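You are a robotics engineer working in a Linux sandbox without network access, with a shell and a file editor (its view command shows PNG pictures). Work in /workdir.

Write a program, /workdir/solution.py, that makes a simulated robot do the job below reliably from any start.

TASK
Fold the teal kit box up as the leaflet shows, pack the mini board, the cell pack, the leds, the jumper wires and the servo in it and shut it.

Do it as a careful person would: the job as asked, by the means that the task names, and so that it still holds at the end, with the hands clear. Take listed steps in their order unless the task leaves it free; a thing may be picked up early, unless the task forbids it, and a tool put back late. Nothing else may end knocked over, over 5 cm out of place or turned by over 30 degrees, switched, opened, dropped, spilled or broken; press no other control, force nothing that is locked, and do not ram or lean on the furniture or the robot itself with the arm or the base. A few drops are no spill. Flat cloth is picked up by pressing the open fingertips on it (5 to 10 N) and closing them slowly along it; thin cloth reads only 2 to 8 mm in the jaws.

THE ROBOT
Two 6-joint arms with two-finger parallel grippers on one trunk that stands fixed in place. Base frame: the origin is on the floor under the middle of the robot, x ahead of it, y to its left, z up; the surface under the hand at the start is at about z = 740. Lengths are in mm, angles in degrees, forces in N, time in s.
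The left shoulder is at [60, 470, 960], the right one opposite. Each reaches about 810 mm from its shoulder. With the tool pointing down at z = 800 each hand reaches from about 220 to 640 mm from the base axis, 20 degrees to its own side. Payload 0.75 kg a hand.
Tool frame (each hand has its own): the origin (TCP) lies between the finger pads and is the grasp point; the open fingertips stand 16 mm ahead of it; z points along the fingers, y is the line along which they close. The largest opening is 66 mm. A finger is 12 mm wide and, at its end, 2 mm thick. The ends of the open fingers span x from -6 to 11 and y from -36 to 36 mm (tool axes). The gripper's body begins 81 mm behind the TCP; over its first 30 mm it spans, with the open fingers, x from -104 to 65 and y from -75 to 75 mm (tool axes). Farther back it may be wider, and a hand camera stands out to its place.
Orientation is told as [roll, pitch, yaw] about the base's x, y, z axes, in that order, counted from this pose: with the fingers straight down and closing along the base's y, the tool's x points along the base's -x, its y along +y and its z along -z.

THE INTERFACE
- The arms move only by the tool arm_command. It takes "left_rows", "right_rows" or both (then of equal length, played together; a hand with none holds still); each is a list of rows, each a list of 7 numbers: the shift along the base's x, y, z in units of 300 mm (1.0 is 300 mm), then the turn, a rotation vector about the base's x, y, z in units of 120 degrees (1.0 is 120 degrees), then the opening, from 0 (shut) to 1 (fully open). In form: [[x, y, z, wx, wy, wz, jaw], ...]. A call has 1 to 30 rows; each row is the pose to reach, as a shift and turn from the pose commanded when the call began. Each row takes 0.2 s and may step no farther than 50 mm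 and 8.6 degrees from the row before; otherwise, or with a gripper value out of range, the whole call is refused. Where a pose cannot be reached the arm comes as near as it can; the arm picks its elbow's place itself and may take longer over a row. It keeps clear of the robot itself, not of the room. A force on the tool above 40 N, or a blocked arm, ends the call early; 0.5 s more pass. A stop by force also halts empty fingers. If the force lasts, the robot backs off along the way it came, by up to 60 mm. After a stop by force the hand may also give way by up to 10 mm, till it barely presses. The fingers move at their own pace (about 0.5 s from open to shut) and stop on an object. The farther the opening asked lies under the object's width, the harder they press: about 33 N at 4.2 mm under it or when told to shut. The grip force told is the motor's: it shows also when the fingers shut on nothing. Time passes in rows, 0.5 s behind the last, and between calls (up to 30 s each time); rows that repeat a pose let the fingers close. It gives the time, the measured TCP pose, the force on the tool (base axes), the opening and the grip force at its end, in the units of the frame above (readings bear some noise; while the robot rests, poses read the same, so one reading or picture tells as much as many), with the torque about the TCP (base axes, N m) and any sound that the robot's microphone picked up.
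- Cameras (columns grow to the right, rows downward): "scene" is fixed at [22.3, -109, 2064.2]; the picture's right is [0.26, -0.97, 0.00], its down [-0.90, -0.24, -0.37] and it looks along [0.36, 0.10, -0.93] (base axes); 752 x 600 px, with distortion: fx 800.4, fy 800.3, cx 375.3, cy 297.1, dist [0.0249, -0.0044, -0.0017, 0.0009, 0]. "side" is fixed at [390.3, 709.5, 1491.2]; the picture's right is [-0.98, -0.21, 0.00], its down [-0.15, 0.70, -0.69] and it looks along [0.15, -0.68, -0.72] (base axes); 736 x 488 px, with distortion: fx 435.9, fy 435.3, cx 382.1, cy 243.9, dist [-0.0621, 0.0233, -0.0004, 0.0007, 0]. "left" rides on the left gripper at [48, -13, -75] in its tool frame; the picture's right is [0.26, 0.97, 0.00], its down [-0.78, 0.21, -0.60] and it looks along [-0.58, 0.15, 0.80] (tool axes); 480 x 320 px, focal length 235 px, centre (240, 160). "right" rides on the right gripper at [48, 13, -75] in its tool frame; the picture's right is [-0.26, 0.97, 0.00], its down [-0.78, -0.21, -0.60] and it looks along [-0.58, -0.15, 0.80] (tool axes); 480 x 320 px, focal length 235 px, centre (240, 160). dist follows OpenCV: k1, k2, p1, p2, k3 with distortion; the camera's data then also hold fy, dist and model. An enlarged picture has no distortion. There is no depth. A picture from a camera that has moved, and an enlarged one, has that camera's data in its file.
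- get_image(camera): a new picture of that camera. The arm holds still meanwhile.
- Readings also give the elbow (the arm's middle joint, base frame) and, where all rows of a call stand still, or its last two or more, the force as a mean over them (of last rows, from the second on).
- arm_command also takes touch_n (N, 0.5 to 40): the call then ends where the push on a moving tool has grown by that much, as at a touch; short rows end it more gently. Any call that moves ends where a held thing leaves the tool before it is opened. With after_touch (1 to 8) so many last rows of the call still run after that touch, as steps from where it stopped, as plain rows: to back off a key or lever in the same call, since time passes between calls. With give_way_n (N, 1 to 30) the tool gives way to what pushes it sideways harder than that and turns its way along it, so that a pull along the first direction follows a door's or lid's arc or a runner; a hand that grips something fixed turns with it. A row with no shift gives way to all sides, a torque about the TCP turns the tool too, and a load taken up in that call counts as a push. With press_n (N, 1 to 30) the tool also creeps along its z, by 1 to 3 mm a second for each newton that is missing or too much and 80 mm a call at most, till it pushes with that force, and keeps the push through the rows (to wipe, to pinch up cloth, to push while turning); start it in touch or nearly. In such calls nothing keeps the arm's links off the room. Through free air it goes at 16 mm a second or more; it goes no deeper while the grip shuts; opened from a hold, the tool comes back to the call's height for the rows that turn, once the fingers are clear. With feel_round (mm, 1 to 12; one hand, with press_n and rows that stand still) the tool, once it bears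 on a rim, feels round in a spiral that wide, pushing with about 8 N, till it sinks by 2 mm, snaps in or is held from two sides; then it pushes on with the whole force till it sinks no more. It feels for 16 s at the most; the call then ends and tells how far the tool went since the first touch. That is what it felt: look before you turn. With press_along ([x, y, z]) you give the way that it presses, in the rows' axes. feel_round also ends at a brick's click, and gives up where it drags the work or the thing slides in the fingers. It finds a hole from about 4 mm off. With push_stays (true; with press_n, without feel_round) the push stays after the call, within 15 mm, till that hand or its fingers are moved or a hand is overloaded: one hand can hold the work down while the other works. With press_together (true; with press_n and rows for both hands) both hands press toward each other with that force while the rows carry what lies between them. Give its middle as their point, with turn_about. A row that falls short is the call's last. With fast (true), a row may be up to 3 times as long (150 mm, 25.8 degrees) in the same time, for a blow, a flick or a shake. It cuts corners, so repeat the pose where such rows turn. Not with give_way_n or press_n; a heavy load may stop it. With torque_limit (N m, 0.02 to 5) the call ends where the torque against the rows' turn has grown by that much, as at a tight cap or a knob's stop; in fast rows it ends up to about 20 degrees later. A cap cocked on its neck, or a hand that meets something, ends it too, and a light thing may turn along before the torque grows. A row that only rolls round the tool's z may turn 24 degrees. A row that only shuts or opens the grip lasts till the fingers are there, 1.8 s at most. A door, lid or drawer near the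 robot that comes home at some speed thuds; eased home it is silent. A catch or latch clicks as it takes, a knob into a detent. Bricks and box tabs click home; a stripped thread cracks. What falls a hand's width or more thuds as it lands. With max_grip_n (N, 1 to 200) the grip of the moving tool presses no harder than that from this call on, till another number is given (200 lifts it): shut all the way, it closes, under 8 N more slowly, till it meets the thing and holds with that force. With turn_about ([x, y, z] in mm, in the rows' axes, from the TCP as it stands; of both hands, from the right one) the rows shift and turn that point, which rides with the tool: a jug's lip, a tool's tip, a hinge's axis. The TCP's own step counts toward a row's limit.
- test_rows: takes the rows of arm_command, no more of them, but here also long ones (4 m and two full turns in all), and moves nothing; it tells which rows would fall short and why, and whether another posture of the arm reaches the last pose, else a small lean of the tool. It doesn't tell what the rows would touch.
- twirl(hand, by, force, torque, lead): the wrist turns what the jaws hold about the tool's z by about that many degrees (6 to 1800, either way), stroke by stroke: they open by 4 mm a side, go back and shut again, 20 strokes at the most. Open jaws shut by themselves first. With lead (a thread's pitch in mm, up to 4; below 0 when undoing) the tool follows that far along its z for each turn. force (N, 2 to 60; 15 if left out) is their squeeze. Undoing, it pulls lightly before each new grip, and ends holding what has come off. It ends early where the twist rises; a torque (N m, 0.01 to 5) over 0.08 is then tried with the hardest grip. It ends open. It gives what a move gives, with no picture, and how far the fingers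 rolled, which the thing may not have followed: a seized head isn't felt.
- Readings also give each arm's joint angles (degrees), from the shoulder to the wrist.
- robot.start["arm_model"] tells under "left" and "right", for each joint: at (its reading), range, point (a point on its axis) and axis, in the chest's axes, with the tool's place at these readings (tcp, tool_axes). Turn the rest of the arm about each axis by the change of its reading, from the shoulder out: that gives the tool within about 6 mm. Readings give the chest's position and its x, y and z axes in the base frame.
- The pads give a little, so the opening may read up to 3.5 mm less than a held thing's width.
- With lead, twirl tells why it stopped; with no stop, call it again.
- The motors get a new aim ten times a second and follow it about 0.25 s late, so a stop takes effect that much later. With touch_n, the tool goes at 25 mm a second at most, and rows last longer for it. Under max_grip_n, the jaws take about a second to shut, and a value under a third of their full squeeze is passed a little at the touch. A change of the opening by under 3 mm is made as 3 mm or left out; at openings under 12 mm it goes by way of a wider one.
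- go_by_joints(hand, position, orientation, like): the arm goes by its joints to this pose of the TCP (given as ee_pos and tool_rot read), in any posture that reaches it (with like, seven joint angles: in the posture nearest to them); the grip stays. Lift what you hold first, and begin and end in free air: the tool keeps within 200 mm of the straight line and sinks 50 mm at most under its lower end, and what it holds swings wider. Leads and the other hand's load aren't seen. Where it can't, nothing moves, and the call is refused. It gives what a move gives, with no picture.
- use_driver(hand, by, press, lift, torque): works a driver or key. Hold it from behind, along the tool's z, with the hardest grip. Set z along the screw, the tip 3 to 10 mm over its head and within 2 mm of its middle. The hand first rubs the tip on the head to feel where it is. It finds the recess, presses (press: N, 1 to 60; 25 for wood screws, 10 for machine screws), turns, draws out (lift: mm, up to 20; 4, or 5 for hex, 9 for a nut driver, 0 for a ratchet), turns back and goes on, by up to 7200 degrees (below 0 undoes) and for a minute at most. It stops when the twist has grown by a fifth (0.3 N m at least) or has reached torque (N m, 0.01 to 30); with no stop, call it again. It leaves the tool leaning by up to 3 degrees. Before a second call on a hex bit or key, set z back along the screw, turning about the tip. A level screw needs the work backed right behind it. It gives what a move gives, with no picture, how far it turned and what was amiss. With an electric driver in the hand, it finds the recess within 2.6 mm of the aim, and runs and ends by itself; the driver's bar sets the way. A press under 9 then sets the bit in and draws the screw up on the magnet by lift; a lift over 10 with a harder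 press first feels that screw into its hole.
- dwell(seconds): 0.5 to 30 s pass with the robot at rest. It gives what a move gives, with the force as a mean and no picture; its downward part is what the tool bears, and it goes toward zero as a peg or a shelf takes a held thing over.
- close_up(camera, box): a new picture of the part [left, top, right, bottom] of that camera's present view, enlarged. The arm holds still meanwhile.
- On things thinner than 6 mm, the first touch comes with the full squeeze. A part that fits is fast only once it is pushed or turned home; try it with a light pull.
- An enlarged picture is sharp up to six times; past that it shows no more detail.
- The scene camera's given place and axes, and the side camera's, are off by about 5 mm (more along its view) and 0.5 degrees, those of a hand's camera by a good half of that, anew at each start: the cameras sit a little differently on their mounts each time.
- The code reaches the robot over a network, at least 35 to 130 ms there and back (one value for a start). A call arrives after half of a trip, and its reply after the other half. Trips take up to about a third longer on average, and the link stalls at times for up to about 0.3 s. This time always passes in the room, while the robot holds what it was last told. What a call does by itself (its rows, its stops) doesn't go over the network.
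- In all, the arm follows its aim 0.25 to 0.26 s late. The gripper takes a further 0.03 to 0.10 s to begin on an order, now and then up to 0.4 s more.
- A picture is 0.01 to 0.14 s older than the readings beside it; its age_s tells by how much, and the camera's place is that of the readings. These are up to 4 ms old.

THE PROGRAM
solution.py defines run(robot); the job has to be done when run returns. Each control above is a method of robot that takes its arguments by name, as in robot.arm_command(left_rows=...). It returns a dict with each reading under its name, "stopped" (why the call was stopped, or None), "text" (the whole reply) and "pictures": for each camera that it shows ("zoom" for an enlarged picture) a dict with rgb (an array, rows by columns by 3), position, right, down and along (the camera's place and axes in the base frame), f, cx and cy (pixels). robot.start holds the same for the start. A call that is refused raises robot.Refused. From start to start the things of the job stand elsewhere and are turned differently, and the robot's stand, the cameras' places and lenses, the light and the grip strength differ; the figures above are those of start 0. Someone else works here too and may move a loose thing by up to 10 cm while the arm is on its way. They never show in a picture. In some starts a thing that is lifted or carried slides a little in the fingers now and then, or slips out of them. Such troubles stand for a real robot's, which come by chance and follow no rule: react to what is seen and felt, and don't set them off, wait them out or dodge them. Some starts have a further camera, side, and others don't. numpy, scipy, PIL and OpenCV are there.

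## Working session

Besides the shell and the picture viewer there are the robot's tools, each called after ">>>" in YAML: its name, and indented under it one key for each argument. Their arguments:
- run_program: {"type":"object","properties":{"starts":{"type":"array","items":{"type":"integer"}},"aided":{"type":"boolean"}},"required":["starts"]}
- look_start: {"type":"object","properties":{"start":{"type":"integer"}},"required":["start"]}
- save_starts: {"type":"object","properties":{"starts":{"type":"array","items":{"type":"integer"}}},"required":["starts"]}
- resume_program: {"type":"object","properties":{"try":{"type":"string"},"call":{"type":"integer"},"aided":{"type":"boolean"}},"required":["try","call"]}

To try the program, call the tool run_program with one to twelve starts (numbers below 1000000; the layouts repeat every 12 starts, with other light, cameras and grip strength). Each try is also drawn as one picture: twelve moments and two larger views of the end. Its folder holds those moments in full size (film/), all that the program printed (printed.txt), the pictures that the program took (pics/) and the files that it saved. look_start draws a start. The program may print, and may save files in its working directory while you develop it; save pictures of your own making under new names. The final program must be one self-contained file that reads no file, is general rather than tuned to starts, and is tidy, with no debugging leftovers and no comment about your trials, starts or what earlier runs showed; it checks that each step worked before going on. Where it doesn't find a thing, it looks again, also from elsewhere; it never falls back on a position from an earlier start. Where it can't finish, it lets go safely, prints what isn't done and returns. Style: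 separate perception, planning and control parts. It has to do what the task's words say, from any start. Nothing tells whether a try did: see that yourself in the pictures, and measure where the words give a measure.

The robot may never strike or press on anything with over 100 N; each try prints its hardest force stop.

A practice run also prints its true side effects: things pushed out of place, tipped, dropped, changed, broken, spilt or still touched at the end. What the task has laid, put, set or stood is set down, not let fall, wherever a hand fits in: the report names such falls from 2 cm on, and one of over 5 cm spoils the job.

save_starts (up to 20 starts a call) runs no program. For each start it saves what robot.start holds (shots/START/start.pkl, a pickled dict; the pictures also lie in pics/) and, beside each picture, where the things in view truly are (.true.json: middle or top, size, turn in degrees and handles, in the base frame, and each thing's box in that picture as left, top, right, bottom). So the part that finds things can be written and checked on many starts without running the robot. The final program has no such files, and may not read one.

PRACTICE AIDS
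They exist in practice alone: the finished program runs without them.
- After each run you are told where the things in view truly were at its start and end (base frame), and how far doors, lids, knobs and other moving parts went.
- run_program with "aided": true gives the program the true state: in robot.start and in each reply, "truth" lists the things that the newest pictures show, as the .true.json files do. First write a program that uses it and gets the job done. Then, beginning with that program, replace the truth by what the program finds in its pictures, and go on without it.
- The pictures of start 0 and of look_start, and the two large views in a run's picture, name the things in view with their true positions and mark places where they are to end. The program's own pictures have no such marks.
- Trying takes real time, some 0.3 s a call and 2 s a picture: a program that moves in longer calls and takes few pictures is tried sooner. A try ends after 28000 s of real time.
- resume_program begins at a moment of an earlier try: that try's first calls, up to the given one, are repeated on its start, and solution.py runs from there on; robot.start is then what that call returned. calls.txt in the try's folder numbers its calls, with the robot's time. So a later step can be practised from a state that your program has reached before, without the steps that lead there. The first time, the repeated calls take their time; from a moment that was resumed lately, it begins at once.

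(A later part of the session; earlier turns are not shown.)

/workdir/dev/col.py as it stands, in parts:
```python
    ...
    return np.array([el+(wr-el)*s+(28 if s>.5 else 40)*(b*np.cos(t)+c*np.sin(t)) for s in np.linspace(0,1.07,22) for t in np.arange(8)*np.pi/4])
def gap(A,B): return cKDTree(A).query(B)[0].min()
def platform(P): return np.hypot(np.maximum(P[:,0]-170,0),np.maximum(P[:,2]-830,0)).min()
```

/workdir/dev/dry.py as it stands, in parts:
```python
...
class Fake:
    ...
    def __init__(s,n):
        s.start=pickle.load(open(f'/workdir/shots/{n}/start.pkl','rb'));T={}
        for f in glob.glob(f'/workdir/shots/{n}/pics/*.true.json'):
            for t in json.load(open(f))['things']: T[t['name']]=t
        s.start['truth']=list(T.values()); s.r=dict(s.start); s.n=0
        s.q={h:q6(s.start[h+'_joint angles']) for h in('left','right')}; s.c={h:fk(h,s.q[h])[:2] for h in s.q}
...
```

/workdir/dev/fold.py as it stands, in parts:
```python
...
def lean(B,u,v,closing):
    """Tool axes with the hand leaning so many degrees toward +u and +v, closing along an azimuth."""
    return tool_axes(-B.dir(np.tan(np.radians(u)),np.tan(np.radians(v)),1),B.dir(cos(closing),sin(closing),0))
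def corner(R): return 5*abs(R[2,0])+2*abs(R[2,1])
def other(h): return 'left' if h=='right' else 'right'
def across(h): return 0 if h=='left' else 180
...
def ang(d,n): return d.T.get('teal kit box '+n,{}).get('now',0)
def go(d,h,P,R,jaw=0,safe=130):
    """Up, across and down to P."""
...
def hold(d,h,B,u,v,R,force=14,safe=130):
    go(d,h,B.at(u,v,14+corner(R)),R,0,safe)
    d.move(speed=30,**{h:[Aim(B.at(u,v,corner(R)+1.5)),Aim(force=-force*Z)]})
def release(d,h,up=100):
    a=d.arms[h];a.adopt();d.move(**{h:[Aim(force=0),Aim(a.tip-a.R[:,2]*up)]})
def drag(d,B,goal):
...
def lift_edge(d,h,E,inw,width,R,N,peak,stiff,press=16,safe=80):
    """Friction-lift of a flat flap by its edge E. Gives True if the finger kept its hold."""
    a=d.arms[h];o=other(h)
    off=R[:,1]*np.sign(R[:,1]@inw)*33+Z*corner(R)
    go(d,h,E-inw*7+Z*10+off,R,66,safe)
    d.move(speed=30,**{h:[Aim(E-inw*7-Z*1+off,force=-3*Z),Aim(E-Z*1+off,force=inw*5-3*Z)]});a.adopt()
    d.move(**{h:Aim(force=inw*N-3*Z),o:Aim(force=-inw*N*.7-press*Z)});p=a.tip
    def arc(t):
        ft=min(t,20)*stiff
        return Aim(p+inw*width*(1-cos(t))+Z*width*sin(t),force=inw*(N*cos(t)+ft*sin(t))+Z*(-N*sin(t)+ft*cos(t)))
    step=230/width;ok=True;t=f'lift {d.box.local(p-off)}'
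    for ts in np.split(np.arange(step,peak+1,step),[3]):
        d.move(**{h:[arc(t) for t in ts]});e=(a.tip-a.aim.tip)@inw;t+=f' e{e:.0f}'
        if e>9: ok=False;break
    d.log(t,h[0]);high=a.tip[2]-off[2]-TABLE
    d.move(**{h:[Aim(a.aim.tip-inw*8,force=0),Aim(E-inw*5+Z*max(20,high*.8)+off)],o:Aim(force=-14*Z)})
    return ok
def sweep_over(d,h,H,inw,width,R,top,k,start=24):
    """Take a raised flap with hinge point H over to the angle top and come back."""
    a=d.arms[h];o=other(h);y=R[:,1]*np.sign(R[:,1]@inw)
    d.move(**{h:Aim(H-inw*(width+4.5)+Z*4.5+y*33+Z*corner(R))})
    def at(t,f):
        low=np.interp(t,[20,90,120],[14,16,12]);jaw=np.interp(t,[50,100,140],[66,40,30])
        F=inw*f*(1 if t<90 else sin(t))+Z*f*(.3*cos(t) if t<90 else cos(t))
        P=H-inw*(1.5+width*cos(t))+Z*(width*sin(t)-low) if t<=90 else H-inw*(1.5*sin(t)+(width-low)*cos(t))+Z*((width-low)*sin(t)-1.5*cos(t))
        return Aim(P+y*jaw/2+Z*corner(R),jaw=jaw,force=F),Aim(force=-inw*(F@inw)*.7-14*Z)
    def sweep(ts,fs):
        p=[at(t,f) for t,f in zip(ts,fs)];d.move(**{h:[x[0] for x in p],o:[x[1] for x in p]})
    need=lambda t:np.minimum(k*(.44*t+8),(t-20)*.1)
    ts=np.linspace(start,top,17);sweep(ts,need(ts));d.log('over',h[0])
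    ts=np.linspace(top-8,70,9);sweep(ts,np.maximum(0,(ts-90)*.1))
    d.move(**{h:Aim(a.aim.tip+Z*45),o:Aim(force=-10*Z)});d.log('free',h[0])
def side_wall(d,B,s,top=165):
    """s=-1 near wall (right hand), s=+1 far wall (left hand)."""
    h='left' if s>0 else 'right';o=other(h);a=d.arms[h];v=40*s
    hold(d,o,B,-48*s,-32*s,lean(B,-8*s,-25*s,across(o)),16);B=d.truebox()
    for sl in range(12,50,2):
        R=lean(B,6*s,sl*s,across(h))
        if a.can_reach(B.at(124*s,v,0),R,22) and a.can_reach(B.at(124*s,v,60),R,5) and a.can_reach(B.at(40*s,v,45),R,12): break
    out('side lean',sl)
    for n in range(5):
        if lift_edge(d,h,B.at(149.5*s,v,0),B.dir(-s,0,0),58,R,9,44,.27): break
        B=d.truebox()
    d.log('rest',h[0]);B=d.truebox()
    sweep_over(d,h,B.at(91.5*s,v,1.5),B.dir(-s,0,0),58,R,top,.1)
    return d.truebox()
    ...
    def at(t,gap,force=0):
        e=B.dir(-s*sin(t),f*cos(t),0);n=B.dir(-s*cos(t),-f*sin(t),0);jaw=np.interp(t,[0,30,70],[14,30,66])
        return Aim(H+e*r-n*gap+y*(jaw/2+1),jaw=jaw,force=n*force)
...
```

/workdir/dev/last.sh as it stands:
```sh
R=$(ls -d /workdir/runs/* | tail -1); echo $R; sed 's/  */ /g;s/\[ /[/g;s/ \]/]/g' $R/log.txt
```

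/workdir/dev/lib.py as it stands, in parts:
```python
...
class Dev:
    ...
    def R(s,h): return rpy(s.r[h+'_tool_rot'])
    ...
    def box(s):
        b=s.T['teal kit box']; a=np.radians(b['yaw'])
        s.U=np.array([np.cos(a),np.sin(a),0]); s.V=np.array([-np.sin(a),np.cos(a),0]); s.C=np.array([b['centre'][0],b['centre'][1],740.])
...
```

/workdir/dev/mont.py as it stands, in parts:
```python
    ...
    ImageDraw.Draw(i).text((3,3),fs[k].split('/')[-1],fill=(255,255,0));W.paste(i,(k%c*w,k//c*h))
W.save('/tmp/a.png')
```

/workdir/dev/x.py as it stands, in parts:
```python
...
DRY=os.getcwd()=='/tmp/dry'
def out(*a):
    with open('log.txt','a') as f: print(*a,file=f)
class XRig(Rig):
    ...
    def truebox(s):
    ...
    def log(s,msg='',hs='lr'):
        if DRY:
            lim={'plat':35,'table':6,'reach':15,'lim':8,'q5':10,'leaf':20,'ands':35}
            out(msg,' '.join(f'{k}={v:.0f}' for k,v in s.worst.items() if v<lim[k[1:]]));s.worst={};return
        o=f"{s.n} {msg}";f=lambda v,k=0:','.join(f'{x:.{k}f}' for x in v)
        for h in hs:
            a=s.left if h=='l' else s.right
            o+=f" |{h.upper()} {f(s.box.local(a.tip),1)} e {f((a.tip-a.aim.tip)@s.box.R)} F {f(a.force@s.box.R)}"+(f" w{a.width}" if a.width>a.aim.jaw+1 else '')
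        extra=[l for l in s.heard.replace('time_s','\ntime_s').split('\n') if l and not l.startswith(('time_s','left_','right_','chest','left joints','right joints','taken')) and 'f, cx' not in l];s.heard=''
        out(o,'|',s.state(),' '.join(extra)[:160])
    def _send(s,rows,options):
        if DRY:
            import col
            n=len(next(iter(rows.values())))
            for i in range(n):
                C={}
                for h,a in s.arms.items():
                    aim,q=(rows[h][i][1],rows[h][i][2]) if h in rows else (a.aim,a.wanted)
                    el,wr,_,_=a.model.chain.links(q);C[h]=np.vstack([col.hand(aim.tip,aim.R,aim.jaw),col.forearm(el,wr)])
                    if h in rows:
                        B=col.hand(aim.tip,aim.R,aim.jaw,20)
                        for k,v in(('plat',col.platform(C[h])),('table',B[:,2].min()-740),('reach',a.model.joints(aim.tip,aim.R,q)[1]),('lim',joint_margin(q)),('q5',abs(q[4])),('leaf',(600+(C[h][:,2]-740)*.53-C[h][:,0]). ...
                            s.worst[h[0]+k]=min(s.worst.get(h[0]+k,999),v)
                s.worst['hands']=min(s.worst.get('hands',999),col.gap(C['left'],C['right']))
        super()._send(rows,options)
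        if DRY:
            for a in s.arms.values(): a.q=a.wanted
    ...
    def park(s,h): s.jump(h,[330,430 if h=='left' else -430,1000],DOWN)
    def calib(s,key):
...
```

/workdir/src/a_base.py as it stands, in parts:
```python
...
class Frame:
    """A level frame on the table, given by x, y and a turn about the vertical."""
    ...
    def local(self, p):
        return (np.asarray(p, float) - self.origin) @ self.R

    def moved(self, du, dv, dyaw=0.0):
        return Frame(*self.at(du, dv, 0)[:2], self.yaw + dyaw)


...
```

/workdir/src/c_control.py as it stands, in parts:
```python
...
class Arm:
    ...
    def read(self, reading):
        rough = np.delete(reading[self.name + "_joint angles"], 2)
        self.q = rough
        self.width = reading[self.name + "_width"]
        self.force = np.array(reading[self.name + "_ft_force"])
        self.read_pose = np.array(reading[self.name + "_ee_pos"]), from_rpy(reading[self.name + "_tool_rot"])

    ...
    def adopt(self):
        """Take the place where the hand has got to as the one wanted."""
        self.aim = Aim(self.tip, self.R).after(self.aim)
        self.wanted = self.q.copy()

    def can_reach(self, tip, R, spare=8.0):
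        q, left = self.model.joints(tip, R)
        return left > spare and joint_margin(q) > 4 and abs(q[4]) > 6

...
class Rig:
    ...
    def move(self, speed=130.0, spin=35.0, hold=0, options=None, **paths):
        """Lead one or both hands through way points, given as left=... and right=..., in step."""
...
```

```bash
cd /workdir; sh dev/last.sh
```

```text
/workdir/runs/025_start6
dragged [409.7 15. 740.] 1.0479766460064828
12 parked |L -76.0,415.5,251.0 e -0,0,1 F 0,-0,-2 |R -86.3,-441.5,255.3 e 0,0,0 F 4,1,2 | box 0,-0,2 y-0 t0 
lu6 s26 N9 d3 st1 touch 1.7 in [152. 45.8 1.3] push [150.6 44.8 1.3] F[15.2 -4.8 3.4] | [-0.3 0.4 -0.5] 0.0 | [-0.6 0.3 0.1] 0.1 | [-0.8 2. -0.6] 0.1 | [-29.9 -18.9 4.3] -0.0
lu6 s26 N9 d0 st1 touch 0.7 in [153.7 46.2 0.9] push [150.4 43.1 1.9] F[10.9 -2.3 -0.7] | [-0.3 -0.1 -0.7] -0.0 | [-0.6 0.6 -0.7] -0.0 | [-1.3 2. 0.5] -0.0 | [-27.3 -15.5 3.4] -0.0
lu6 s26 N9 d0 st0 touch 1.3 in [152.6 44.9 1.4] push [150.2 41.9 1.8] F[13.9 -3.5 -0.2] | [-1.6 2.8 6.] 5.8
lu6 s26 N6 d0 st1 touch 1.2 in [151.5 45.8 1.4] push [150.2 45.1 1.] F[8.5 -2.1 0.3] | [0.8 0.2 0.6] -0.0 | [0.3 0.5 0.] -0.0 | [0.4 0.7 0.9] 0.0 | [-1. 1.6 7.4] 7.1
lu6 s26 N12 d1 st1 touch 0.7 in [152.1 45.4 1.4] push [150.2 44.4 1.8] F[13.2 -0.4 2.6] | [-0.1 -0.2 -0.7] -0.0 | [-1. 1.2 0.1] 0.0 | [-1. 1.2 0.1] 0.0 | [-29. -15.7 4.] -0.0
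lu2 s20 N9 d1 st1 touch 1.2 in [151.7 46. 2.5] push [150.2 45.5 1.7] F[8.3 1. 1.8] | [-0.3 0.2 -0.1] 0.1 | [-0.5 0.3 0.4] 0.1 | [-0.8 2. 0.9] 0.1 | [-1.5 2.6 6.] 5.4
lu2 s20 N6 d1 st1 touch 1.3 in [152.8 47.6 1.5] push [150.8 45.8 2.1] F[10.6 -3.7 0.7] | [-0.3 0.2 -0.1] 0.1 | [-0.4 0.4 -0.5] 0.1 | [-0.6 0.9 0.3] 0.4 | [-1.8 1.5 8.1] 8.2
lu2 s20 N12 d3 st1 touch 1.3 in [153.4 47.4 2.6] push [150.1 46.7 2.3] F[13.3 -0.8 4.1] | [-0.3 0.4 -0.] -0.0 | [-0.3 0.7 0.4] -0.0 | [-1.3 2.1 0.] -0.0 | [-2.8 3.4 5.2] 5.3
lu12 s32 N9 d1 st1 touch 1.6 in [154. 48. 1.4] push [151. 47.4 2.] F[9.7 0.6 3.5] | [-0.8 -0.2 -0.6] -0.0 | [-0.5 0.1 -0.3] 0.0 | [-0.6 0.9 0.7] 0.0 | [-28.6 -13.6 3.7] -0.0
lu0 s16 N9 d1 st1 touch 3.3 in [151.8 45.9 4.] push [150. 45.4 3.4] F[15.2 -5.3 1.3] | [0.3 -0.2 0.1] 0.1 | [-12.8 -6.7 0.8] -0.0 | [-18.5 -8.2 1.] -0.0 | [-33.1 -14.9 2.3] -0.0
lu6 s26 N9 d3 st0 touch 1.2 in [154.3 47.8 1.5] push [150.8 47.7 1.3] F[5.6 0.7 4.1] | [-29.4 -14.4 4.3] -0.0
```

```bash
cd /workdir; cat > solution.py <<'EOF'
import sys; sys.path.insert(0,'/workdir/dev')
from fold import *
def trial(d,h,eu,ev,iu,iv,name,R,N,down,tag,w=58):
    a=d.arms[h];o=other(h);B=d.truebox();inw=B.dir(iu,iv,0);E=B.at(eu,ev,0)
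    off=R[:,1]*np.sign(R[:,1]@inw)*33+Z*corner(R)
    if not a.can_reach(E+off-inw*7,R): out(tag,'no reach');return
    go(d,h,E-inw*7+Z*10+off,R,66,30)
    d.move(speed=30,**{h:[Aim(E-inw*7-Z*1+off,force=-2*Z),Aim(E-Z*1+off,force=inw*min(N,5)-down*Z)]});a.adopt()
    d.move(**{h:Aim(force=inw*N-down*Z),o:Aim(force=-inw*N*.7-16*Z)});p=a.tip;t=f'{tag} N{N} push {B.local(a.tip-off)}'
    d.move(**{h:[Aim(p+inw*w*(1-cos(k))+Z*w*sin(k),force=inw*(N*cos(k)+.27*k*sin(k))+Z*(-N*sin(k)+.27*k*cos(k))) for k in np.array([4,8,12,14])*58/w]})
    out(t,f"| {(a.tip-p)@B.R} {ang(d,name):.1f}",'SLIP' if (a.tip-a.aim.tip)@inw>9 else '')
    d.move(**{h:[Aim(a.aim.tip-inw*8,force=0),Aim(E+Z*25+off),Aim(E+inw*12+Z*12+off),Aim(E+inw*12-Z*4+off),Aim(E+inw*12+Z*22+off)],o:Aim(force=-14*Z)})
@experiment
def run(d):
    d.calib(6); B=d.truebox()
    G=Frame(392,20,10)
    B=drag(d,B,[B.moved(0,-40),G,G])
    if DRY: B=d.box=G
    d.park('left');d.park('right');d.log('parked')
    hold(d,'right',B,-48,-10,lean(B,-8,-25,180),16)
    for lu,sl,N in[(6,0,9),(6,0,6),(6,0,4),(6,0,12),(2,0,9),(2,0,6),(2,0,4),(12,6,9),(12,6,6),(6,26,9),(6,26,6),(6,26,4),(2,26,6),(2,26,9)]:
        trial(d,'left',149.5,62,-1,0,'right side',lean(d.truebox(),lu,sl,0),N,1,f'far lu{lu} s{sl}')
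    release(d,'right');d.park('left');d.park('right');B=d.truebox()
    hold(d,'left',B,0,20,lean(B,-5,25,0),16)
    for lu,sl,N in[(10,-25,9),(10,-25,6),(10,25,6),(10,0,9),(10,0,6),(10,0,4)]:
        trial(d,'right',0,-201.5,0,1,'front wall',lean(d.truebox(),sl,-lu,90),N,1,f'IW lu{lu} s{sl}',120)
EOF
python3 dev/dry.py 6; cut -c1-60 /tmp/dry/log.txt | grep -v push
```

```text
dry ok
dragged [460.2  51.  740. ] -6.802625442282889
parked lplat=9
```

>>> run_program:
  starts: [6]
  aided: true

```text
start 6: the program ran to its end; ended at 163 s after 108 calls; force stops 0; side effects: kit box is still touched; picture: runs/026_start6/film.png
truly, at the start (base frame, mm): teal kit box middle [460.0, 51.0, 741.0], turned -7.0 degrees; mini board middle [296.0, -380.0, 748.0], turned -113.0 degrees; teal kit box inside top [460.0, 53.0, 743.0], turned -7.0 degrees; cell pack middle [621.0, -249.0, 748.0], turned -58.0 degrees; leds middle [452.0, -369.0, 748.0], turned 60.0 degrees; jumper wires middle [614.0, -359.0, 748.0], turned -109.0 degrees; servo middle [320.0, -274.0, 749.0], turned 125.0 degrees; teal kit box left side middle [340.0, 65.0, 741.0], turned to 0.0 degrees (shut 90.0, open 0.0); teal kit box left front ear middle [328.0, -42.0, 741.0], turned to -0.0 degrees (shut 90.0, open 0.0); teal kit box left back ear middle [353.0, 172.0, 741.0], turned to 0.0 degrees (shut 90.0, open 0.0); teal kit box front wall middle [447.0, -59.0, 741.0], turned to -0.0 degrees (shut 90.0, open 0.0); teal kit box wall top middle [443.0, -91.0, 741.0], turned to -0.0 degrees (shut 90.0, open 0.0); teal kit box inner wall middle [440.0, -123.0, 741.0], turned to -0.0 degrees (shut 90.0, open 0.0); teal kit box back wall middle [473.0, 161.0, 741.0],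 turned to -0.0 degrees (shut 90.0, open 0.0); teal kit box left lid wing middle [377.0, 282.0, 741.0], turned to 0.0 degrees (shut 90.0, open 0.0); teal kit box right side middle [580.0, 37.0, 741.0], turned to -0.0 degrees (shut 90.0, open 0.0)
truly, at the end (base frame, mm): teal kit box middle [397.0, 25.0, 741.0], turned 12.0 degrees; mini board middle [296.0, -380.0, 748.0], turned -113.0 degrees; teal kit box inside top [397.0, 27.0, 743.0], turned 12.0 degrees; cell pack middle [621.0, -249.0, 748.0], turned -58.0 degrees; leds middle [452.0, -369.0, 748.0], turned 60.0 degrees; jumper wires middle [614.0, -359.0, 748.0], turned -109.0 degrees; servo middle [320.0, -274.0, 749.0], turned 125.0 degrees; teal kit box inner wall middle [433.0, -147.0, 742.0], turned to 0.5 degrees (shut 90.0, open 0.0); teal kit box wall top middle [426.0, -115.0, 742.0], turned to 0.3 degrees (shut 90.0, open 0.0); teal kit box front wall middle [420.0, -84.0, 741.0], turned to -0.0 degrees (shut 90.0, open 0.0); teal kit box back wall middle [374.0, 133.0, 741.0], turned to 0.1 degrees (shut 90.0, open 0.0); teal kit box left side middle [279.0, 0.0, 742.0], turned to 0.1 degrees (shut 90.0, open 0.0); teal kit box right side middle [515.0, 49.0, 742.0], turned to 0.1 degrees (shut 90.0, open 0.0); teal kit box left front ear middle [301.0, -105.0, 742.0], turned to 0.0 degrees (shut 90.0, open 0.0); teal kit box right front ear middle [537.0, -56.0, 742.0], turned to 0.1 degrees (shut 90.0, open 0.0); teal kit box left back ear middle [257.0, 106.0, 742.0], turned to 0.1 degrees (shut 90.0, open 0.0)
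truly, parts that move: teal kit box left side turns from 90 (shut) to 0 (open) degrees: 0 at the start, 0 to 0.1 on the way, 0.1 at the end; teal kit box left front ear turns from 90 (shut) to 0 (open) degrees: -0 at the start, -0 to -0 on the way, 0 at the end; teal kit box left back ear turns from 90 (shut) to 0 (open) degrees: 0 at the start, 0 to 0.1 on the way, 0.1 at the end; teal kit box front wall turns from 90 (shut) to 0 (open) degrees: -0 at the start, -0 to 4.6 on the way, -0 at the end; teal kit box wall top turns from 90 (shut) to 0 (open) degrees: -0 at the start, -0.1 to 3.3 on the way, 0.3 at the end; teal kit box inner wall turns from 90 (shut) to 0 (open) degrees: -0 at the start, -0 to 3 on the way, 0.5 at the end; teal kit box back wall turns from 90 (shut) to 0 (open) degrees: -0 at the start, -0 to 0.1 on the way, 0.1 at the end; teal kit box left lid wing turns from 90 (shut) to 0 (open) degrees: 0 at the start, 0 to 0.2 on the way, 0.2 at the end
```

```bash
cd /workdir; sh dev/last.sh
```

```text
/workdir/runs/026_start6
dragged [400.3 21. 740.] 7.386043151267269
12 parked |L -21.5,413.7,250.9 e 0,-0,1 F 0,-1,-3 |R -126.0,-435.9,255.3 e 0,0,0 F 5,1,2 | box -0,0,1 y-0 t0 
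far lu6 s0 no reach
far lu6 s0 no reach
far lu6 s0 no reach
far lu6 s0 no reach
far lu2 s0 N9 push [150.3 63.7 -0.4] | [-2.4 2.5 7.7] 7.2 
far lu2 s0 N6 push [151.1 64.5 0.3] | [-1.9 1.9 8.6] 8.3 
far lu2 s0 N4 push [151. 65.7 -0.1] | [-2. 0.6 10.1] 9.1 
far lu12 s6 N9 push [149.9 63.6 0.5] | [-1.3 2.8 7.3] 7.5 
far lu12 s6 N6 push [150.6 62.9 0.4] | [-1.9 1.6 9.8] 9.3 
far lu6 s26 N9 push [150.2 62.4 1.8] | [-1.3 1.6 9.6] 8.6 
far lu6 s26 N6 push [151.4 62.5 1.6] | [-1.8 0.8 11.1] 10.6 
far lu6 s26 N4 push [153.3 64.8 1.5] | [-16.1 -8. 10.6] 0.6 SLIP
far lu2 s26 N6 push [150.9 61. 3.4] | [-2.4 2. 9.8] 10.9 
far lu2 s26 N9 push [150.8 62.4 3.5] | [-1.5 2.5 9.8] 9.8 
IW lu10 s-25 N9 push [0.9 -201.9 -0.6] | [-0.8 0.8 12.8] 3.1 
IW lu10 s-25 N6 push [-1. -202. -1.2] | [0.4 0.7 13.7] 3.9 
IW lu10 s25 N6 push [-2.9 -202.7 -3.8] | [-9.7 22.8 15.4] -0.0 SLIP
IW lu10 s0 N9 push [-1.7 -201.7 -1.8] | [0.2 -0. 12.7] 3.4 
IW lu10 s0 N6 push [-2. -201.7 -2.5] | [0.6 0. 12.8] 4.0 
IW lu10 s0 N4 push [-2. -202. -2.] | [0. 0.9 13.2] 4.6 
```

```bash
cd /workdir; python3 - <<'EOF'
s=open('dev/fold.py').read()
s=s.replace("[Aim(E-inw*7-Z*1+off,force=-3*Z),Aim(E-Z*1+off,force=inw*5-3*Z)]","[Aim(E-inw*7-Z*1+off,force=-2*Z),Aim(E-Z*1+off,force=inw*5-Z)]").replace("Aim(force=inw*N-3*Z)","Aim(force=inw*N-Z)")
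i=s.index('def side_wall(')
s=s[:i]+'''def least(a,make,points,start=0,spare=10):
    for t in range(start,50,2):
        R=make(t)
        if all(a.can_reach(p,R,spare) for p in points): break
    return R,t
def side_wall(d,B,s,top=165):
    """s=-1 near wall (right hand), s=+1 far wall (left hand)."""
    h='left' if s>0 else 'right';o=other(h);a=d.arms[h];v=60*s
    hold(d,o,B,-48*s,-20*s,lean(B,-8*s,-25*s,across(o)),16);B=d.truebox()
    for n in range(5):
        R,t=least(a,lambda t:lean(B,3*s,t*s,across(h)),[B.at(124*s,v,0),B.at(110*s,v,45)]);out('side lean',t)
        if lift_edge(d,h,B.at(149.5*s,v,0),B.dir(-s,0,0),58,R,7.5,44,.27): break
        B=d.truebox()
    d.log('rest',h[0]);B=d.truebox();v=45*s
    R,t=least(a,lambda t:lean(B,5*s,t*s,across(h)),[B.at(124*s,v,0),B.at(124*s,v,40),B.at(40*s,v,45)],14)
    sweep_over(d,h,B.at(91.5*s,v,1.5),B.dir(-s,0,0),58,R,top,.1)
    return d.truebox()
def ear(d,B,s,f,wall=78):
    """s: side, f=-1 front (right hand), +1 back (left hand)."""
    h='left' if f>0 else 'right';o=other(h);a=d.arms[h]
    R,sl=least(a,lambda t:lean(B,0,t*f,across(h)),[B.at(s*u,f*v,z) for u,v,z in[(110,125,10),(110,125,70),(20,55,10),(85,30,28),(90,45,70)]],20)
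    y=R[:,1]*np.sign(R[:,1]@B.dir(s,0,0))
    def at(t,r,z,gap,jaw,finger,force=0):
        e=B.dir(-s*sin(t),f*cos(t),0);n=B.dir(-s*cos(t),-f*sin(t),0)
        return Aim(B.at(s*(91.5+z*cos(wall)),f*78.3,z)+e*r-n*gap-finger*y*(jaw/2+1),jaw=jaw,force=n*force)
    go(d,h,at(0,46,12,42,66,1).tip,R,66,70);d.log(f'ear lean {sl}',h[0])
    for ts in[(0,15,30,45),(60,75,90),(100,110)]:
        d.move(speed=80,**{h:[at(t,46,12,np.interp(t,[0,90],[0,8]),np.interp(t,[60,100],[66,20]),1,1.2+t*.035) for t in ts]});d.log(f'{ts[-1]}',h[0])
    d.move(speed=80,**{h:[at(t,46,12,8,20,1,0) for t in(90,70,50)]+[Aim(at(50,46,12,12,20,1).tip-R[:,2]*58)]});d.log('up',h[0])
    B=d.truebox();hh=28;P=at(45,42,hh,16,66,-1).tip
    d.move(**{h:[Aim(P-R[:,2]*42,jaw=66),Aim(P)]});d.log('down',h[0])
    d.move(speed=80,**{h:[at(t,42,hh,9,66,-1,(t-56)*.08) for t in(60,75,90,105,120)]});d.log('120',h[0])
    P=B.at(s*(91.5+hh*cos(wall)),f*(78.3-34),hh)
    d.move(speed=40,**{h:[Aim(P+B.dir(-s*10,0,0),jaw=44,force=0),Aim(P+B.dir(-s*4,0,0),jaw=12)]},hold=2);d.log('pinch',h[0])
    d.move(speed=80,**{h:[Aim(P+B.dir(-s*16,0,0),jaw=56),Aim(P+B.dir(-s*16,f*20,46)),Aim(P+B.dir(-s*12,f*70,50))]});d.log('off',h[0])
'''
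open('dev/fold.py','w').write(s)
EOF
cat > solution.py <<'EOF'
import sys; sys.path.insert(0,'/workdir/dev')
from fold import *
@experiment
def run(d):
    d.calib(6); B=d.truebox()
    G=Frame(392,20,10)
    B=drag(d,B,[B.moved(0,-40),G,G])
    if DRY: B=d.box=Frame(400,21,7.5)
    d.move(right=Aim(B.at(-130,-100,130)))
    B=side_wall(d,B,-1)
    release(d,'left');d.move(left=Aim(B.at(130,120,130)))
    B=side_wall(d,B,1)
    release(d,'right');d.park('left');d.park('right');d.log('sides done')
    for f in(1,-1):
        h='left' if f>0 else 'right';o=other(h);B=d.truebox()
        hold(d,o,B,0,-f*40,lean(B,0,-f*30,across(o)),16);d.log('hold')
        for s in(-1,1): ear(d,d.truebox(),s,f)
        d.park(h);release(d,o);d.park(o);d.log('ears done')
EOF
python3 dev/dry.py 6; grep = /tmp/dry/log.txt; grep lean /tmp/dry/log.txt
```

```text
dry ok
lift [-149.5  -60.    -1. ] e-0 e-0 lplat=9 hands=32
over hands=4
free hands=6
lift [149.5  60.   -1. ] e-0 e-0 llim=6
over lreach=12 llim=3 hands=7
free hands=7
ear lean 20 lplat=34
90 hands=17
110 hands=3
up hands=9
down lplat=28
120 lplat=35
off hands=31
90 hands=17
110 hands=3
up hands=9
off hands=31
90 hands=17
110 hands=3
up hands=9
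off hands=31
90 hands=22
110 hands=6
up hands=14
pinch rlim=5
off hands=31
side lean 0
side lean 2
ear lean 20 lplat=34
ear lean 20 
ear lean 20 
ear lean 22 
```

```bash
cd /workdir; sed -i 's/hold(d,o,B,-48\*s,-20\*s,lean(B,-8\*s,-25\*s,across(o)),16)/hold(d,o,B,-48*s,-25*s,lean(B,-6*s,-22*s,across(h)),16)/' dev/fold.py
sed -i 's/lean(B,0,-f\*30,across(o))/lean(B,0,-f*24,across(h))/' solution.py; python3 dev/dry.py 6; grep = /tmp/dry/log.txt; grep lean /tmp/dry/log.txt
```

```text
dry ok
lift [-149.5  -60.    -1. ] e-0 e-0 lplat=9
over hands=2
free hands=7
lift [149.5  60.   -1. ] e-0 e-0 lreach=9 llim=6
over lreach=12 llim=3 hands=4
free hands=10
ear lean 20 lplat=34
down lplat=28
120 lplat=35
pinch rlim=5
side lean 0
side lean 2
ear lean 20 lplat=34
ear lean 20 
ear lean 20 
ear lean 22 
```

```bash
cd /workdir; sed -i 's/hold(d,o,B,-48\*s,-25\*s,/hold(d,o,B,-50*s,-32*s,/; s/B.at(40\*s,v,45)\],14)/B.at(40*s,v,45)],22)/' dev/fold.py
python3 dev/dry.py 6; grep = /tmp/dry/log.txt
```

```text
dry ok
lift [-149.5  -60.    -1. ] e-0 e-0 lplat=9
over hands=5
free hands=9
lift [149.5  60.   -1. ] e-0 e-0 lreach=9 llim=6
over lreach=12 llim=3 hands=5
free hands=12
ear lean 20 lplat=34
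down lplat=28
120 lplat=35
pinch rlim=5
```

```bash
cd /workdir; python3 - <<'EOF'
s=open('dev/x.py').read()
s=s.replace("s.worst['hands']=min(s.worst.get('hands',999),col.gap(C['left'],C['right']))","""g,pt=col.gap(C['left'],C['right'])
                if g<s.worst.get('hands',999): s.worst['hands']=g;s.where=s.box.local(pt) if hasattr(s,'box') else pt""")
s=s.replace("if v<lim[k[1:]]));s.worst={}","if v<lim[k[1:]]),s.where if s.worst.get('hands',99)<35 else '');s.worst={}")
open('dev/x.py','w').write(s)
s=open('dev/col.py').read()
s=s.replace("def gap(A,B): return cKDTree(A).query(B)[0].min()","def gap(A,B):\n    d=cKDTree(A).query(B)[0];return d.min(),B[d.argmin()]")
open('dev/col.py','w').write(s)
EOF
python3 dev/dry.py 6; grep = /tmp/dry/log.txt | head -5; grep -n "hold(d,o" dev/fold.py
```

```text
dry ok
lift [-149.5  -60.    -1. ] e-0 e-0 lplat=9 
over hands=5 [-13.3  56.1 129.2]
free hands=9 [-15.6  56.1 135.2]
lift [149.5  60.   -1. ] e-0 e-0 lreach=9 llim=6 
over lreach=12 llim=3 hands=5 [ 11.  -60.8 128.3]
81:    hold(d,o,B,-50*s,-32*s,lean(B,-6*s,-22*s,across(h)),16);B=d.truebox()
```

```bash
cd /workdir; python3 - <<'EOF'
s=open('dev/fold.py').read()
s=s.replace("d.move(**{h:Aim(H-inw*(width+4.5)+Z*4.5+y*33+Z*corner(R))})","P=H-inw*(width+6)+y*33+Z*corner(R);d.move(**{h:[Aim(P+Z*28,R),Aim(P+Z*4)]})")
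s=s.replace("B.at(40*s,v,45)],22)","B.at(40*s,v,45)],16)")
open('dev/fold.py','w').write(s)
EOF
python3 dev/dry.py 6; grep = /tmp/dry/log.txt | head -7
```

```text
dry ok
lift [-149.5  -60.    -1. ] e-0 e-0 lplat=9 
lift [149.5  60.   -1. ] e-0 e-0 lreach=9 llim=6 
ear lean 20 lplat=34 
down lplat=28 
120 lplat=35 
pinch rlim=5 
```

>>> run_program:
  starts: [6]
  aided: true

```text
start 6: the program ran to its end; ended at 187 s after 99 calls; force stops 0; side effects: kit box is still touched; kit box right front ear is still touched; picture: runs/027_start6/film.png
truly, at the start (base frame, mm): teal kit box middle [460.0, 51.0, 741.0], turned -7.0 degrees; mini board middle [296.0, -380.0, 748.0], turned -113.0 degrees; teal kit box inside top [460.0, 53.0, 743.0], turned -7.0 degrees; cell pack middle [621.0, -249.0, 748.0], turned -58.0 degrees; leds middle [452.0, -369.0, 748.0], turned 60.0 degrees; jumper wires middle [614.0, -359.0, 748.0], turned -109.0 degrees; servo middle [320.0, -274.0, 749.0], turned 125.0 degrees; teal kit box left side middle [340.0, 65.0, 741.0], turned to 0.0 degrees (shut 90.0, open 0.0); teal kit box left front ear middle [328.0, -42.0, 741.0], turned to -0.0 degrees (shut 90.0, open 0.0); teal kit box left back ear middle [353.0, 172.0, 741.0], turned to 0.0 degrees (shut 90.0, open 0.0); teal kit box front wall middle [447.0, -59.0, 741.0], turned to -0.0 degrees (shut 90.0, open 0.0); teal kit box wall top middle [443.0, -91.0, 741.0], turned to -0.0 degrees (shut 90.0, open 0.0); teal kit box inner wall middle [440.0, -123.0, 741.0], turned to -0.0 degrees (shut 90.0, open 0.0); teal kit box back wall middle [473.0, 161.0, 741.0], turned to -0.0 degrees (shut 90.0, open 0.0); teal kit box left lid wing middle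 [377.0, 282.0, 741.0], turned to 0.0 degrees (shut 90.0, open 0.0); teal kit box right side middle [580.0, 37.0, 741.0], turned to -0.0 degrees (shut 90.0, open 0.0)
truly, at the end (base frame, mm): teal kit box middle [404.0, 20.0, 741.0], turned 16.0 degrees; mini board middle [296.0, -380.0, 748.0], turned -113.0 degrees; teal kit box inside top [404.0, 21.0, 743.0], turned 16.0 degrees; cell pack middle [621.0, -249.0, 748.0], turned -58.0 degrees; leds middle [452.0, -369.0, 748.0], turned 60.0 degrees; jumper wires middle [614.0, -359.0, 748.0], turned -109.0 degrees; servo middle [320.0, -274.0, 749.0], turned 125.0 degrees; teal kit box right front ear middle [498.0, -19.0, 778.0], turned to 120.1 degrees (shut 90.0, open 0.0); teal kit box back wall middle [374.0, 126.0, 742.0], turned to 0.3 degrees (shut 90.0, open 0.0); teal kit box right side middle [503.0, 48.0, 768.0], turned to 67.0 degrees (shut 90.0, open 0.0); teal kit box left back ear middle [312.0, 76.0, 779.0], turned to 88.2 degrees (shut 90.0, open 0.0); teal kit box right back ear middle [455.0, 117.0, 780.0], turned to 86.8 degrees (shut 90.0, open 0.0); teal kit box front wall middle [435.0, -87.0, 742.0], turned to 0.4 degrees (shut 90.0, open 0.0); teal kit box left side middle [307.0, -8.0, 769.0], turned to 70.5 degrees (shut 90.0, open 0.0); teal kit box wall top middle [444.0, -118.0, 742.0], turned to 0.1 degrees (shut 90.0, open 0.0); teal kit box inner wall middle [452.0, -149.0, 742.0], turned to 0.1 degrees (shut 90.0, open 0.0)
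truly, parts that move: teal kit box left side turns from 90 (shut) to 0 (open) degrees: 0 at the start, 0 to 148.9 on the way, 70.5 at the end; teal kit box left front ear turns from 90 (shut) to 0 (open) degrees: -0 at the start, -29.7 to 167.3 on the way, 87 at the end; teal kit box left back ear turns from 90 (shut) to 0 (open) degrees: 0 at the start, -29.7 to 169.2 on the way, 88.2 at the end; teal kit box front wall turns from 90 (shut) to 0 (open) degrees: -0 at the start, -0 to 0.5 on the way, 0.4 at the end; teal kit box wall top turns from 90 (shut) to 0 (open) degrees: -0 at the start, -0.1 to 0.1 on the way, 0.1 at the end; teal kit box inner wall turns from 90 (shut) to 0 (open) degrees: -0 at the start, -0 to 0.1 on the way, 0.1 at the end; teal kit box back wall turns from 90 (shut) to 0 (open) degrees: -0 at the start, -0 to 0.3 on the way, 0.3 at the end; teal kit box left lid wing turns from 90 (shut) to 0 (open) degrees: 0 at the start, 0 to 0.3 on the way, 0.2 at the end
```

```bash
cd /workdir; sh dev/last.sh
```

```text
/workdir/runs/027_start6
dragged [400. 20. 740.] 7.7335980990228625
side lean 0
20 lift [-147.4 -64.6 -2.6] e1 e20 |R -78.8,-76.1,41.1 e 20,-11,2 F -3,-1,-3 | box 2,-2,1 y2 t0 
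side lean 0
27 lift [-146.5 -65. -2.] e1 e20 |R -77.2,-78.6,41.1 e 20,-14,1 F -0,0,-3 | box 2,-2,1 y1 t0 LS=12 
side lean 0
34 lift [-144.2 -65.3 -2.] e2 e9 |R -86.6,-69.7,39.2 e 9,-4,-1 F -4,1,-5 | box 0,-1,1 y-0 t0 LS=58 
35 rest |R -124.0,-60.0,28.5 e -2,-0,-3 F 5,5,-3 | box 0,-1,1 y-0 t0 LS=26 
37 over |R -36.8,-47.2,25.5 e -4,-2,8 F -19,-15,30 w31.4 | box -0,-0,1 y1 t0 LBE=-30 LFE=-30 LS=149 
39 free |R -85.9,-47.1,86.1 e -1,-1,-3 F -1,-1,-3 | box 1,-1,1 y1 t0 LBE=-22 LFE=-22 LS=78 
side lean 2
50 lift [151.3 60.9 -0.2] e2 e-2 |L 104.4,68.0,33.4 e 2,7,-8 F 16,-6,-2 | box -3,3,1 y2 t0 LBE=-22 LFE=-23 LS=78 RS=32 
51 rest |L 121.0,61.9,25.0 e -1,2,-2 F -7,9,1 | box -3,3,1 y2 t0 LBE=-22 LFE=-23 LS=78 RS=10 
53 over |L 45.7,46.4,26.5 e 13,1,9 F 5,2,21 | box -2,1,1 y1 t0 LFE=-23 LS=79 RBE=-18 RFE=-18 RS=144 
55 free |L 84.7,46.7,84.6 e -0,1,-5 F -0,1,-3 | box -2,1,1 y1 t0 LBE=-22 LFE=-24 LS=79 RBE=-7.4 RS=75 
58 sides done |L 30.4,414.9,255.6 e -0,1,0 F 2,-1,1 |R -174.0,-416.7,254.8 e 0,0,0 F 5,0,2 | box -0,0,1 y0 t0 
60 hold |L 31.0,415.0,255.5 e -1,1,-0 F 1,-2,1 |R -1.0,-38.9,1.7 e -1,1,-2 F -1,-1,23 | box 0,0,1 y0 t0 LBE=-22 LFE=-23 LS=78 RFE=-7.4 RS=75 
61 ear lean 20 |L -103.8,124.1,11.1 e -2,-0,-1 F -0,-1,2 | box 0,0,1 y-0 t0 LBE=-22 LFE=-23 LS=78 RFE=-7.4 RS=75 
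62 45 |L -29.1,111.8,12.3 e 1,-2,0 F -5,5,3 | box 0,0,1 y-0 t0 LBE=45 LFE=-23 LS=83 RFE=-7.4 RS=75 
63 90 |L -33.0,81.6,14.0 e -2,-5,2 F -2,6,2 | box 0,0,1 y-0 t0 LBE=91 LFE=-23 LS=78 RFE=-7.4 RS=75 
64 110 |L -41.4,64.7,14.7 e -4,-5,3 F -1,6,2 | box 0,0,1 y-0 t0 LBE=118 LFE=-23 LS=78 RFE=-7.4 RS=75 
65 up |L -55.4,135.6,65.3 e 0,-1,-1 F 3,-6,-3 | box 0,0,1 y-0 t0 LBE=59 LFE=-23 LS=78 RFE=-7.4 RS=75 
66 down |L -112.5,119.6,26.9 e 0,0,-1 F -1,4,2 | box 0,0,1 y-0 t0 LBE=59 LFE=-22 LS=78 RFE=-7.4 RS=75 
67 120 |L -97.1,60.5,29.3 e -7,-5,1 F -1,6,1 | box 0,0,1 y-0 t0 LBE=125 LFE=-22 LS=78 RFE=-7.4 RS=75 
68 pinch |L -92.0,46.3,26.9 e 1,2,-1 F 2,-2,-2 | box 0,0,1 y-0 t0 LBE=169 LFE=-22 LS=82 RFE=-7.4 RS=75 
69 off |L -86.3,113.3,77.3 e -1,-1,-1 F 1,-6,-2 | box 0,0,1 y-0 t0 LBE=88 LFE=-22 LS=78 RFE=-7.4 RS=75 
70 ear lean 20 |L 101.4,127.8,7.2 e -1,4,-5 F -2,2,2 | box 0,0,1 y-0 t0 LFE=-22 LS=78 RBE=-7.4 RFE=-7.4 RS=75 
71 45 |L 27.5,111.8,10.2 e -3,-2,-2 F 4,-4,-4 | box 0,0,1 y-0 t0 LBE=88 LS=78 RBE=50 RFE=-7.4 RS=84 
72 90 |L 25.7,79.8,14.5 e -6,-6,3 F -3,6,2 | box 0,0,1 y-0 t0 LBE=88 LFE=-22 LS=78 RBE=92 RFE=-7.4 RS=76 
73 110 |L 36.8,63.5,16.1 e -0,-7,4 F -4,6,1 | box 0,0,1 y-0 t0 LBE=88 LFE=-22 LS=78 RBE=110 RFE=-7.4 RS=69 
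74 up |L 54.8,137.9,64.4 e -1,1,-2 F 4,-5,-2 | box 0,0,1 y-0 t0 LFE=-22 LS=78 RBE=54 RS=69 
75 down |L 110.9,121.3,28.6 e -2,2,1 F -5,4,2 | box 0,0,1 y-0 t0 LFE=-22 LS=78 RBE=54 RFE=-7.4 RS=69 
76 120 |L 91.5,61.0,33.3 e 1,-4,5 F -4,7,2 | box 0,0,1 y-0 t0 LFE=-22 LS=78 RBE=115 RFE=-7.4 RS=70 
77 pinch |L 94.3,45.8,27.1 e 1,1,-1 F -6,6,0 | box 0,0,1 y-0 t0 LFE=-22 LS=78 RBE=167 RFE=-7.4 RS=82 
78 off |L 84.4,114.5,74.4 e -1,0,-4 F 5,-6,-2 | box 0,0,1 y-0 t0 LFE=-22 LS=78 RBE=87 RFE=-7.4 RS=75 
81 ears done |L 31.6,414.3,255.0 e -1,1,-0 F 3,-1,1 |R -175.1,-416.1,254.8 e 0,0,0 F 4,0,2 | box 0,0,2 y-0 t0 
83 hold |L -1.3,39.2,3.0 e -1,-1,-1 F -1,2,27 |R -175.9,-417.1,254.8 e -1,-1,-0 F 3,0,1 | box -0,-1,1 y0 t0 LBE=88 LFE=-22 LS=78 RBE=87 RFE=-7.4 RS=75 
84 ear lean 20 |R -103.2,-126.8,11.3 e -1,-3,-1 F 2,0,2 | box -0,-0,1 y0 t0 LBE=88 LFE=-22 LS=78 RBE=87 RS=75 
85 45 |R -30.2,-114.4,10.8 e 0,-1,-1 F -8,-5,2 | box -0,-0,1 y0 t0 LBE=88 LFE=42 LS=84 RBE=87 RS=75 
86 90 |R -35.9,-77.9,11.6 e -5,8,-0 F -5,-5,1 | box -0,-0,1 y0 t0 LBE=88 LFE=96 LS=77 RBE=87 RS=75 
87 110 |R -45.6,-59.1,11.0 e -9,11,-1 F -6,-5,1 | box -0,-0,1 y0 t0 LBE=88 LFE=126 LS=73 RBE=87 RS=75 
88 up |R -55.9,-137.4,64.2 e -0,-1,-2 F 6,3,-4 | box -0,-0,1 y0 t0 LBE=88 LFE=63 LS=70 RBE=87 RS=75 
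89 down |R -114.6,-121.1,26.4 e -2,-2,-2 F -5,-2,2 | box -0,0,1 y0 t0 LBE=88 LFE=63 LS=70 RBE=87 RS=75 
90 120 |R -100.8,-57.6,26.4 e -10,7,-2 F -5,-6,1 | box -0,0,1 y0 t0 LBE=88 LFE=129 LS=70 RBE=87 RS=75 
91 pinch |R -92.0,-47.8,26.2 e 1,-4,-2 F 6,3,-3 | box -0,0,1 y0 t0 LBE=88 LFE=167 LS=82 RBE=87 RS=75 
92 off |R -84.6,-114.7,77.8 e 1,-0,-0 F 6,4,-1 | box -0,0,1 y0 t0 LBE=88 LFE=87 LS=70 RBE=87 RS=75 
93 ear lean 34 |R 99.6,-127.5,11.1 e -2,-3,-1 F -11,-3,3 | box -0,0,1 y0 t0 LBE=88 LS=70 RBE=87 RFE=-7.4 RS=75 
94 45 |R 26.4,-109.4,8.0 e -4,4,-4 F 9,1,-2 | box -0,0,1 y0 t0 LBE=88 LFE=87 LS=70 RBE=87 RFE=53 
95 90 |R 18.7,-71.1,11.9 e -13,15,-0 F -9,-3,3 | box -0,0,1 y0 t0 LBE=88 LFE=87 LS=70 RBE=87 RFE=99 
96 110 |R 26.1,-52.3,13.8 e -11,18,2 F -8,-3,2 | box -0,0,1 y0 t0 LBE=88 LFE=87 LS=70 RBE=87 RFE=112 RS=69 
97 up |R 54.5,-150.5,55.9 e -1,-1,-4 F 8,2,-2 | box 4,1,1 y2 t0 FW=0.5 LBE=88 LS=70 RBE=87 RFE=43 RS=66 
98 down |R 111.9,-119.6,25.9 e -1,1,-2 F -12,-3,2 | box -0,0,1 y0 t0 FW=0.4 LBE=88 LS=70 RBE=87 RFE=46 RS=66 
99 120 |R 84.9,-54.6,29.9 e -6,12,2 F -13,-5,3 | box -0,0,1 y0 t0 FW=0.4 LBE=88 LS=70 RBE=87 RFE=120 RS=67 
ERR ('pinch',h[0])
 ~~~~~~^^^^^^^^^^^^^^^^^^^^^^^^^^^^^^^^^^^^^^^^^^^^^^^^^^^^^^^^^^^^^^^^^^^^^^^^^^^^^^^^^^^^^^^^^^^^^^
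 File "/workdir/src/c_control.py", line 131, in move
 rows = self._within_limits({h: self.arms[h].rows(fine[h]) for h in paths})
 ~~~~~~~~~~~~~~~~~^^^^^^^^^
 File "/workdir/src/c_control.py", line 82, in rows
 raise Trouble(f"the {self.name} hand cannot reach {np.round(aim.tip)}")
x.Trouble: the right hand cannot reach [506. 3. 768.]
```

```bash
cd /workdir
cat > dev/lay.py <<'EOF'
import sys,json,glob; sys.path.insert(0,'/workdir/dev')
from x import *
def things(n):
    T={}
    for f in glob.glob(f'/workdir/shots/{n}/pics/*.true.json'):
        for t in json.load(open(f))['things']: T[t['name']]=t
    return T
ITEMS=['mini board','cell pack','leds','jumper wires','servo']
if __name__=='__main__':
    W=np.full((3*330,4*400,3),255,np.uint8)
    for n in range(12):
        T=things(n);im=np.full((330,400,3),255,np.uint8)
        px=lambda P:np.c_[(620-np.array(P)[:,1])*.36,(900-np.array(P)[:,0])*.36].astype(np.int32)
        b=T['teal kit box'];B=Frame(*b['centre'][:2],b['yaw'])
        cv2.fillPoly(im,[px(B.at(np.c_[OUTLINE,OUTLINE[:,0]*0]))],(200,200,120))
        cv2.polylines(im,[px(Frame(385,15,3).at(np.c_[OUTLINE,OUTLINE[:,0]*0]))],True,(0,0,255))
        for k,t in T.items():
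            if k.startswith(('teal','goal')) or 'size' not in t: continue
            c=t.get('centre',t.get('top'));s=t['size'];F=Frame(c[0],c[1],t.get('yaw',0))
            cv2.polylines(im,[px(F.at(np.array([[1,1,0],[1,-1,0],[-1,-1,0],[-1,1,0]])*np.array(s)/2))],True,(0,0,0) if k not in ITEMS else (255,0,0))
        e=[302,187,196,200,248,243,260,204,244,254,196,302][n];cv2.polylines(im,[px([[e,600],[e,-480]])],False,(0,128,0));cv2.polylines(im,[px([[170,600],[170,-480]])],False,(128,128,128))
        cv2.putText(im,str(n),(5,20),0,.7,(0,0,0));W[n//4*330:n//4*330+330,n%4*400:n%4*400+400]=im
    cv2.imwrite('/tmp/a.png',W)
EOF
python3 dev/lay.py
```

```text
(no output)
```

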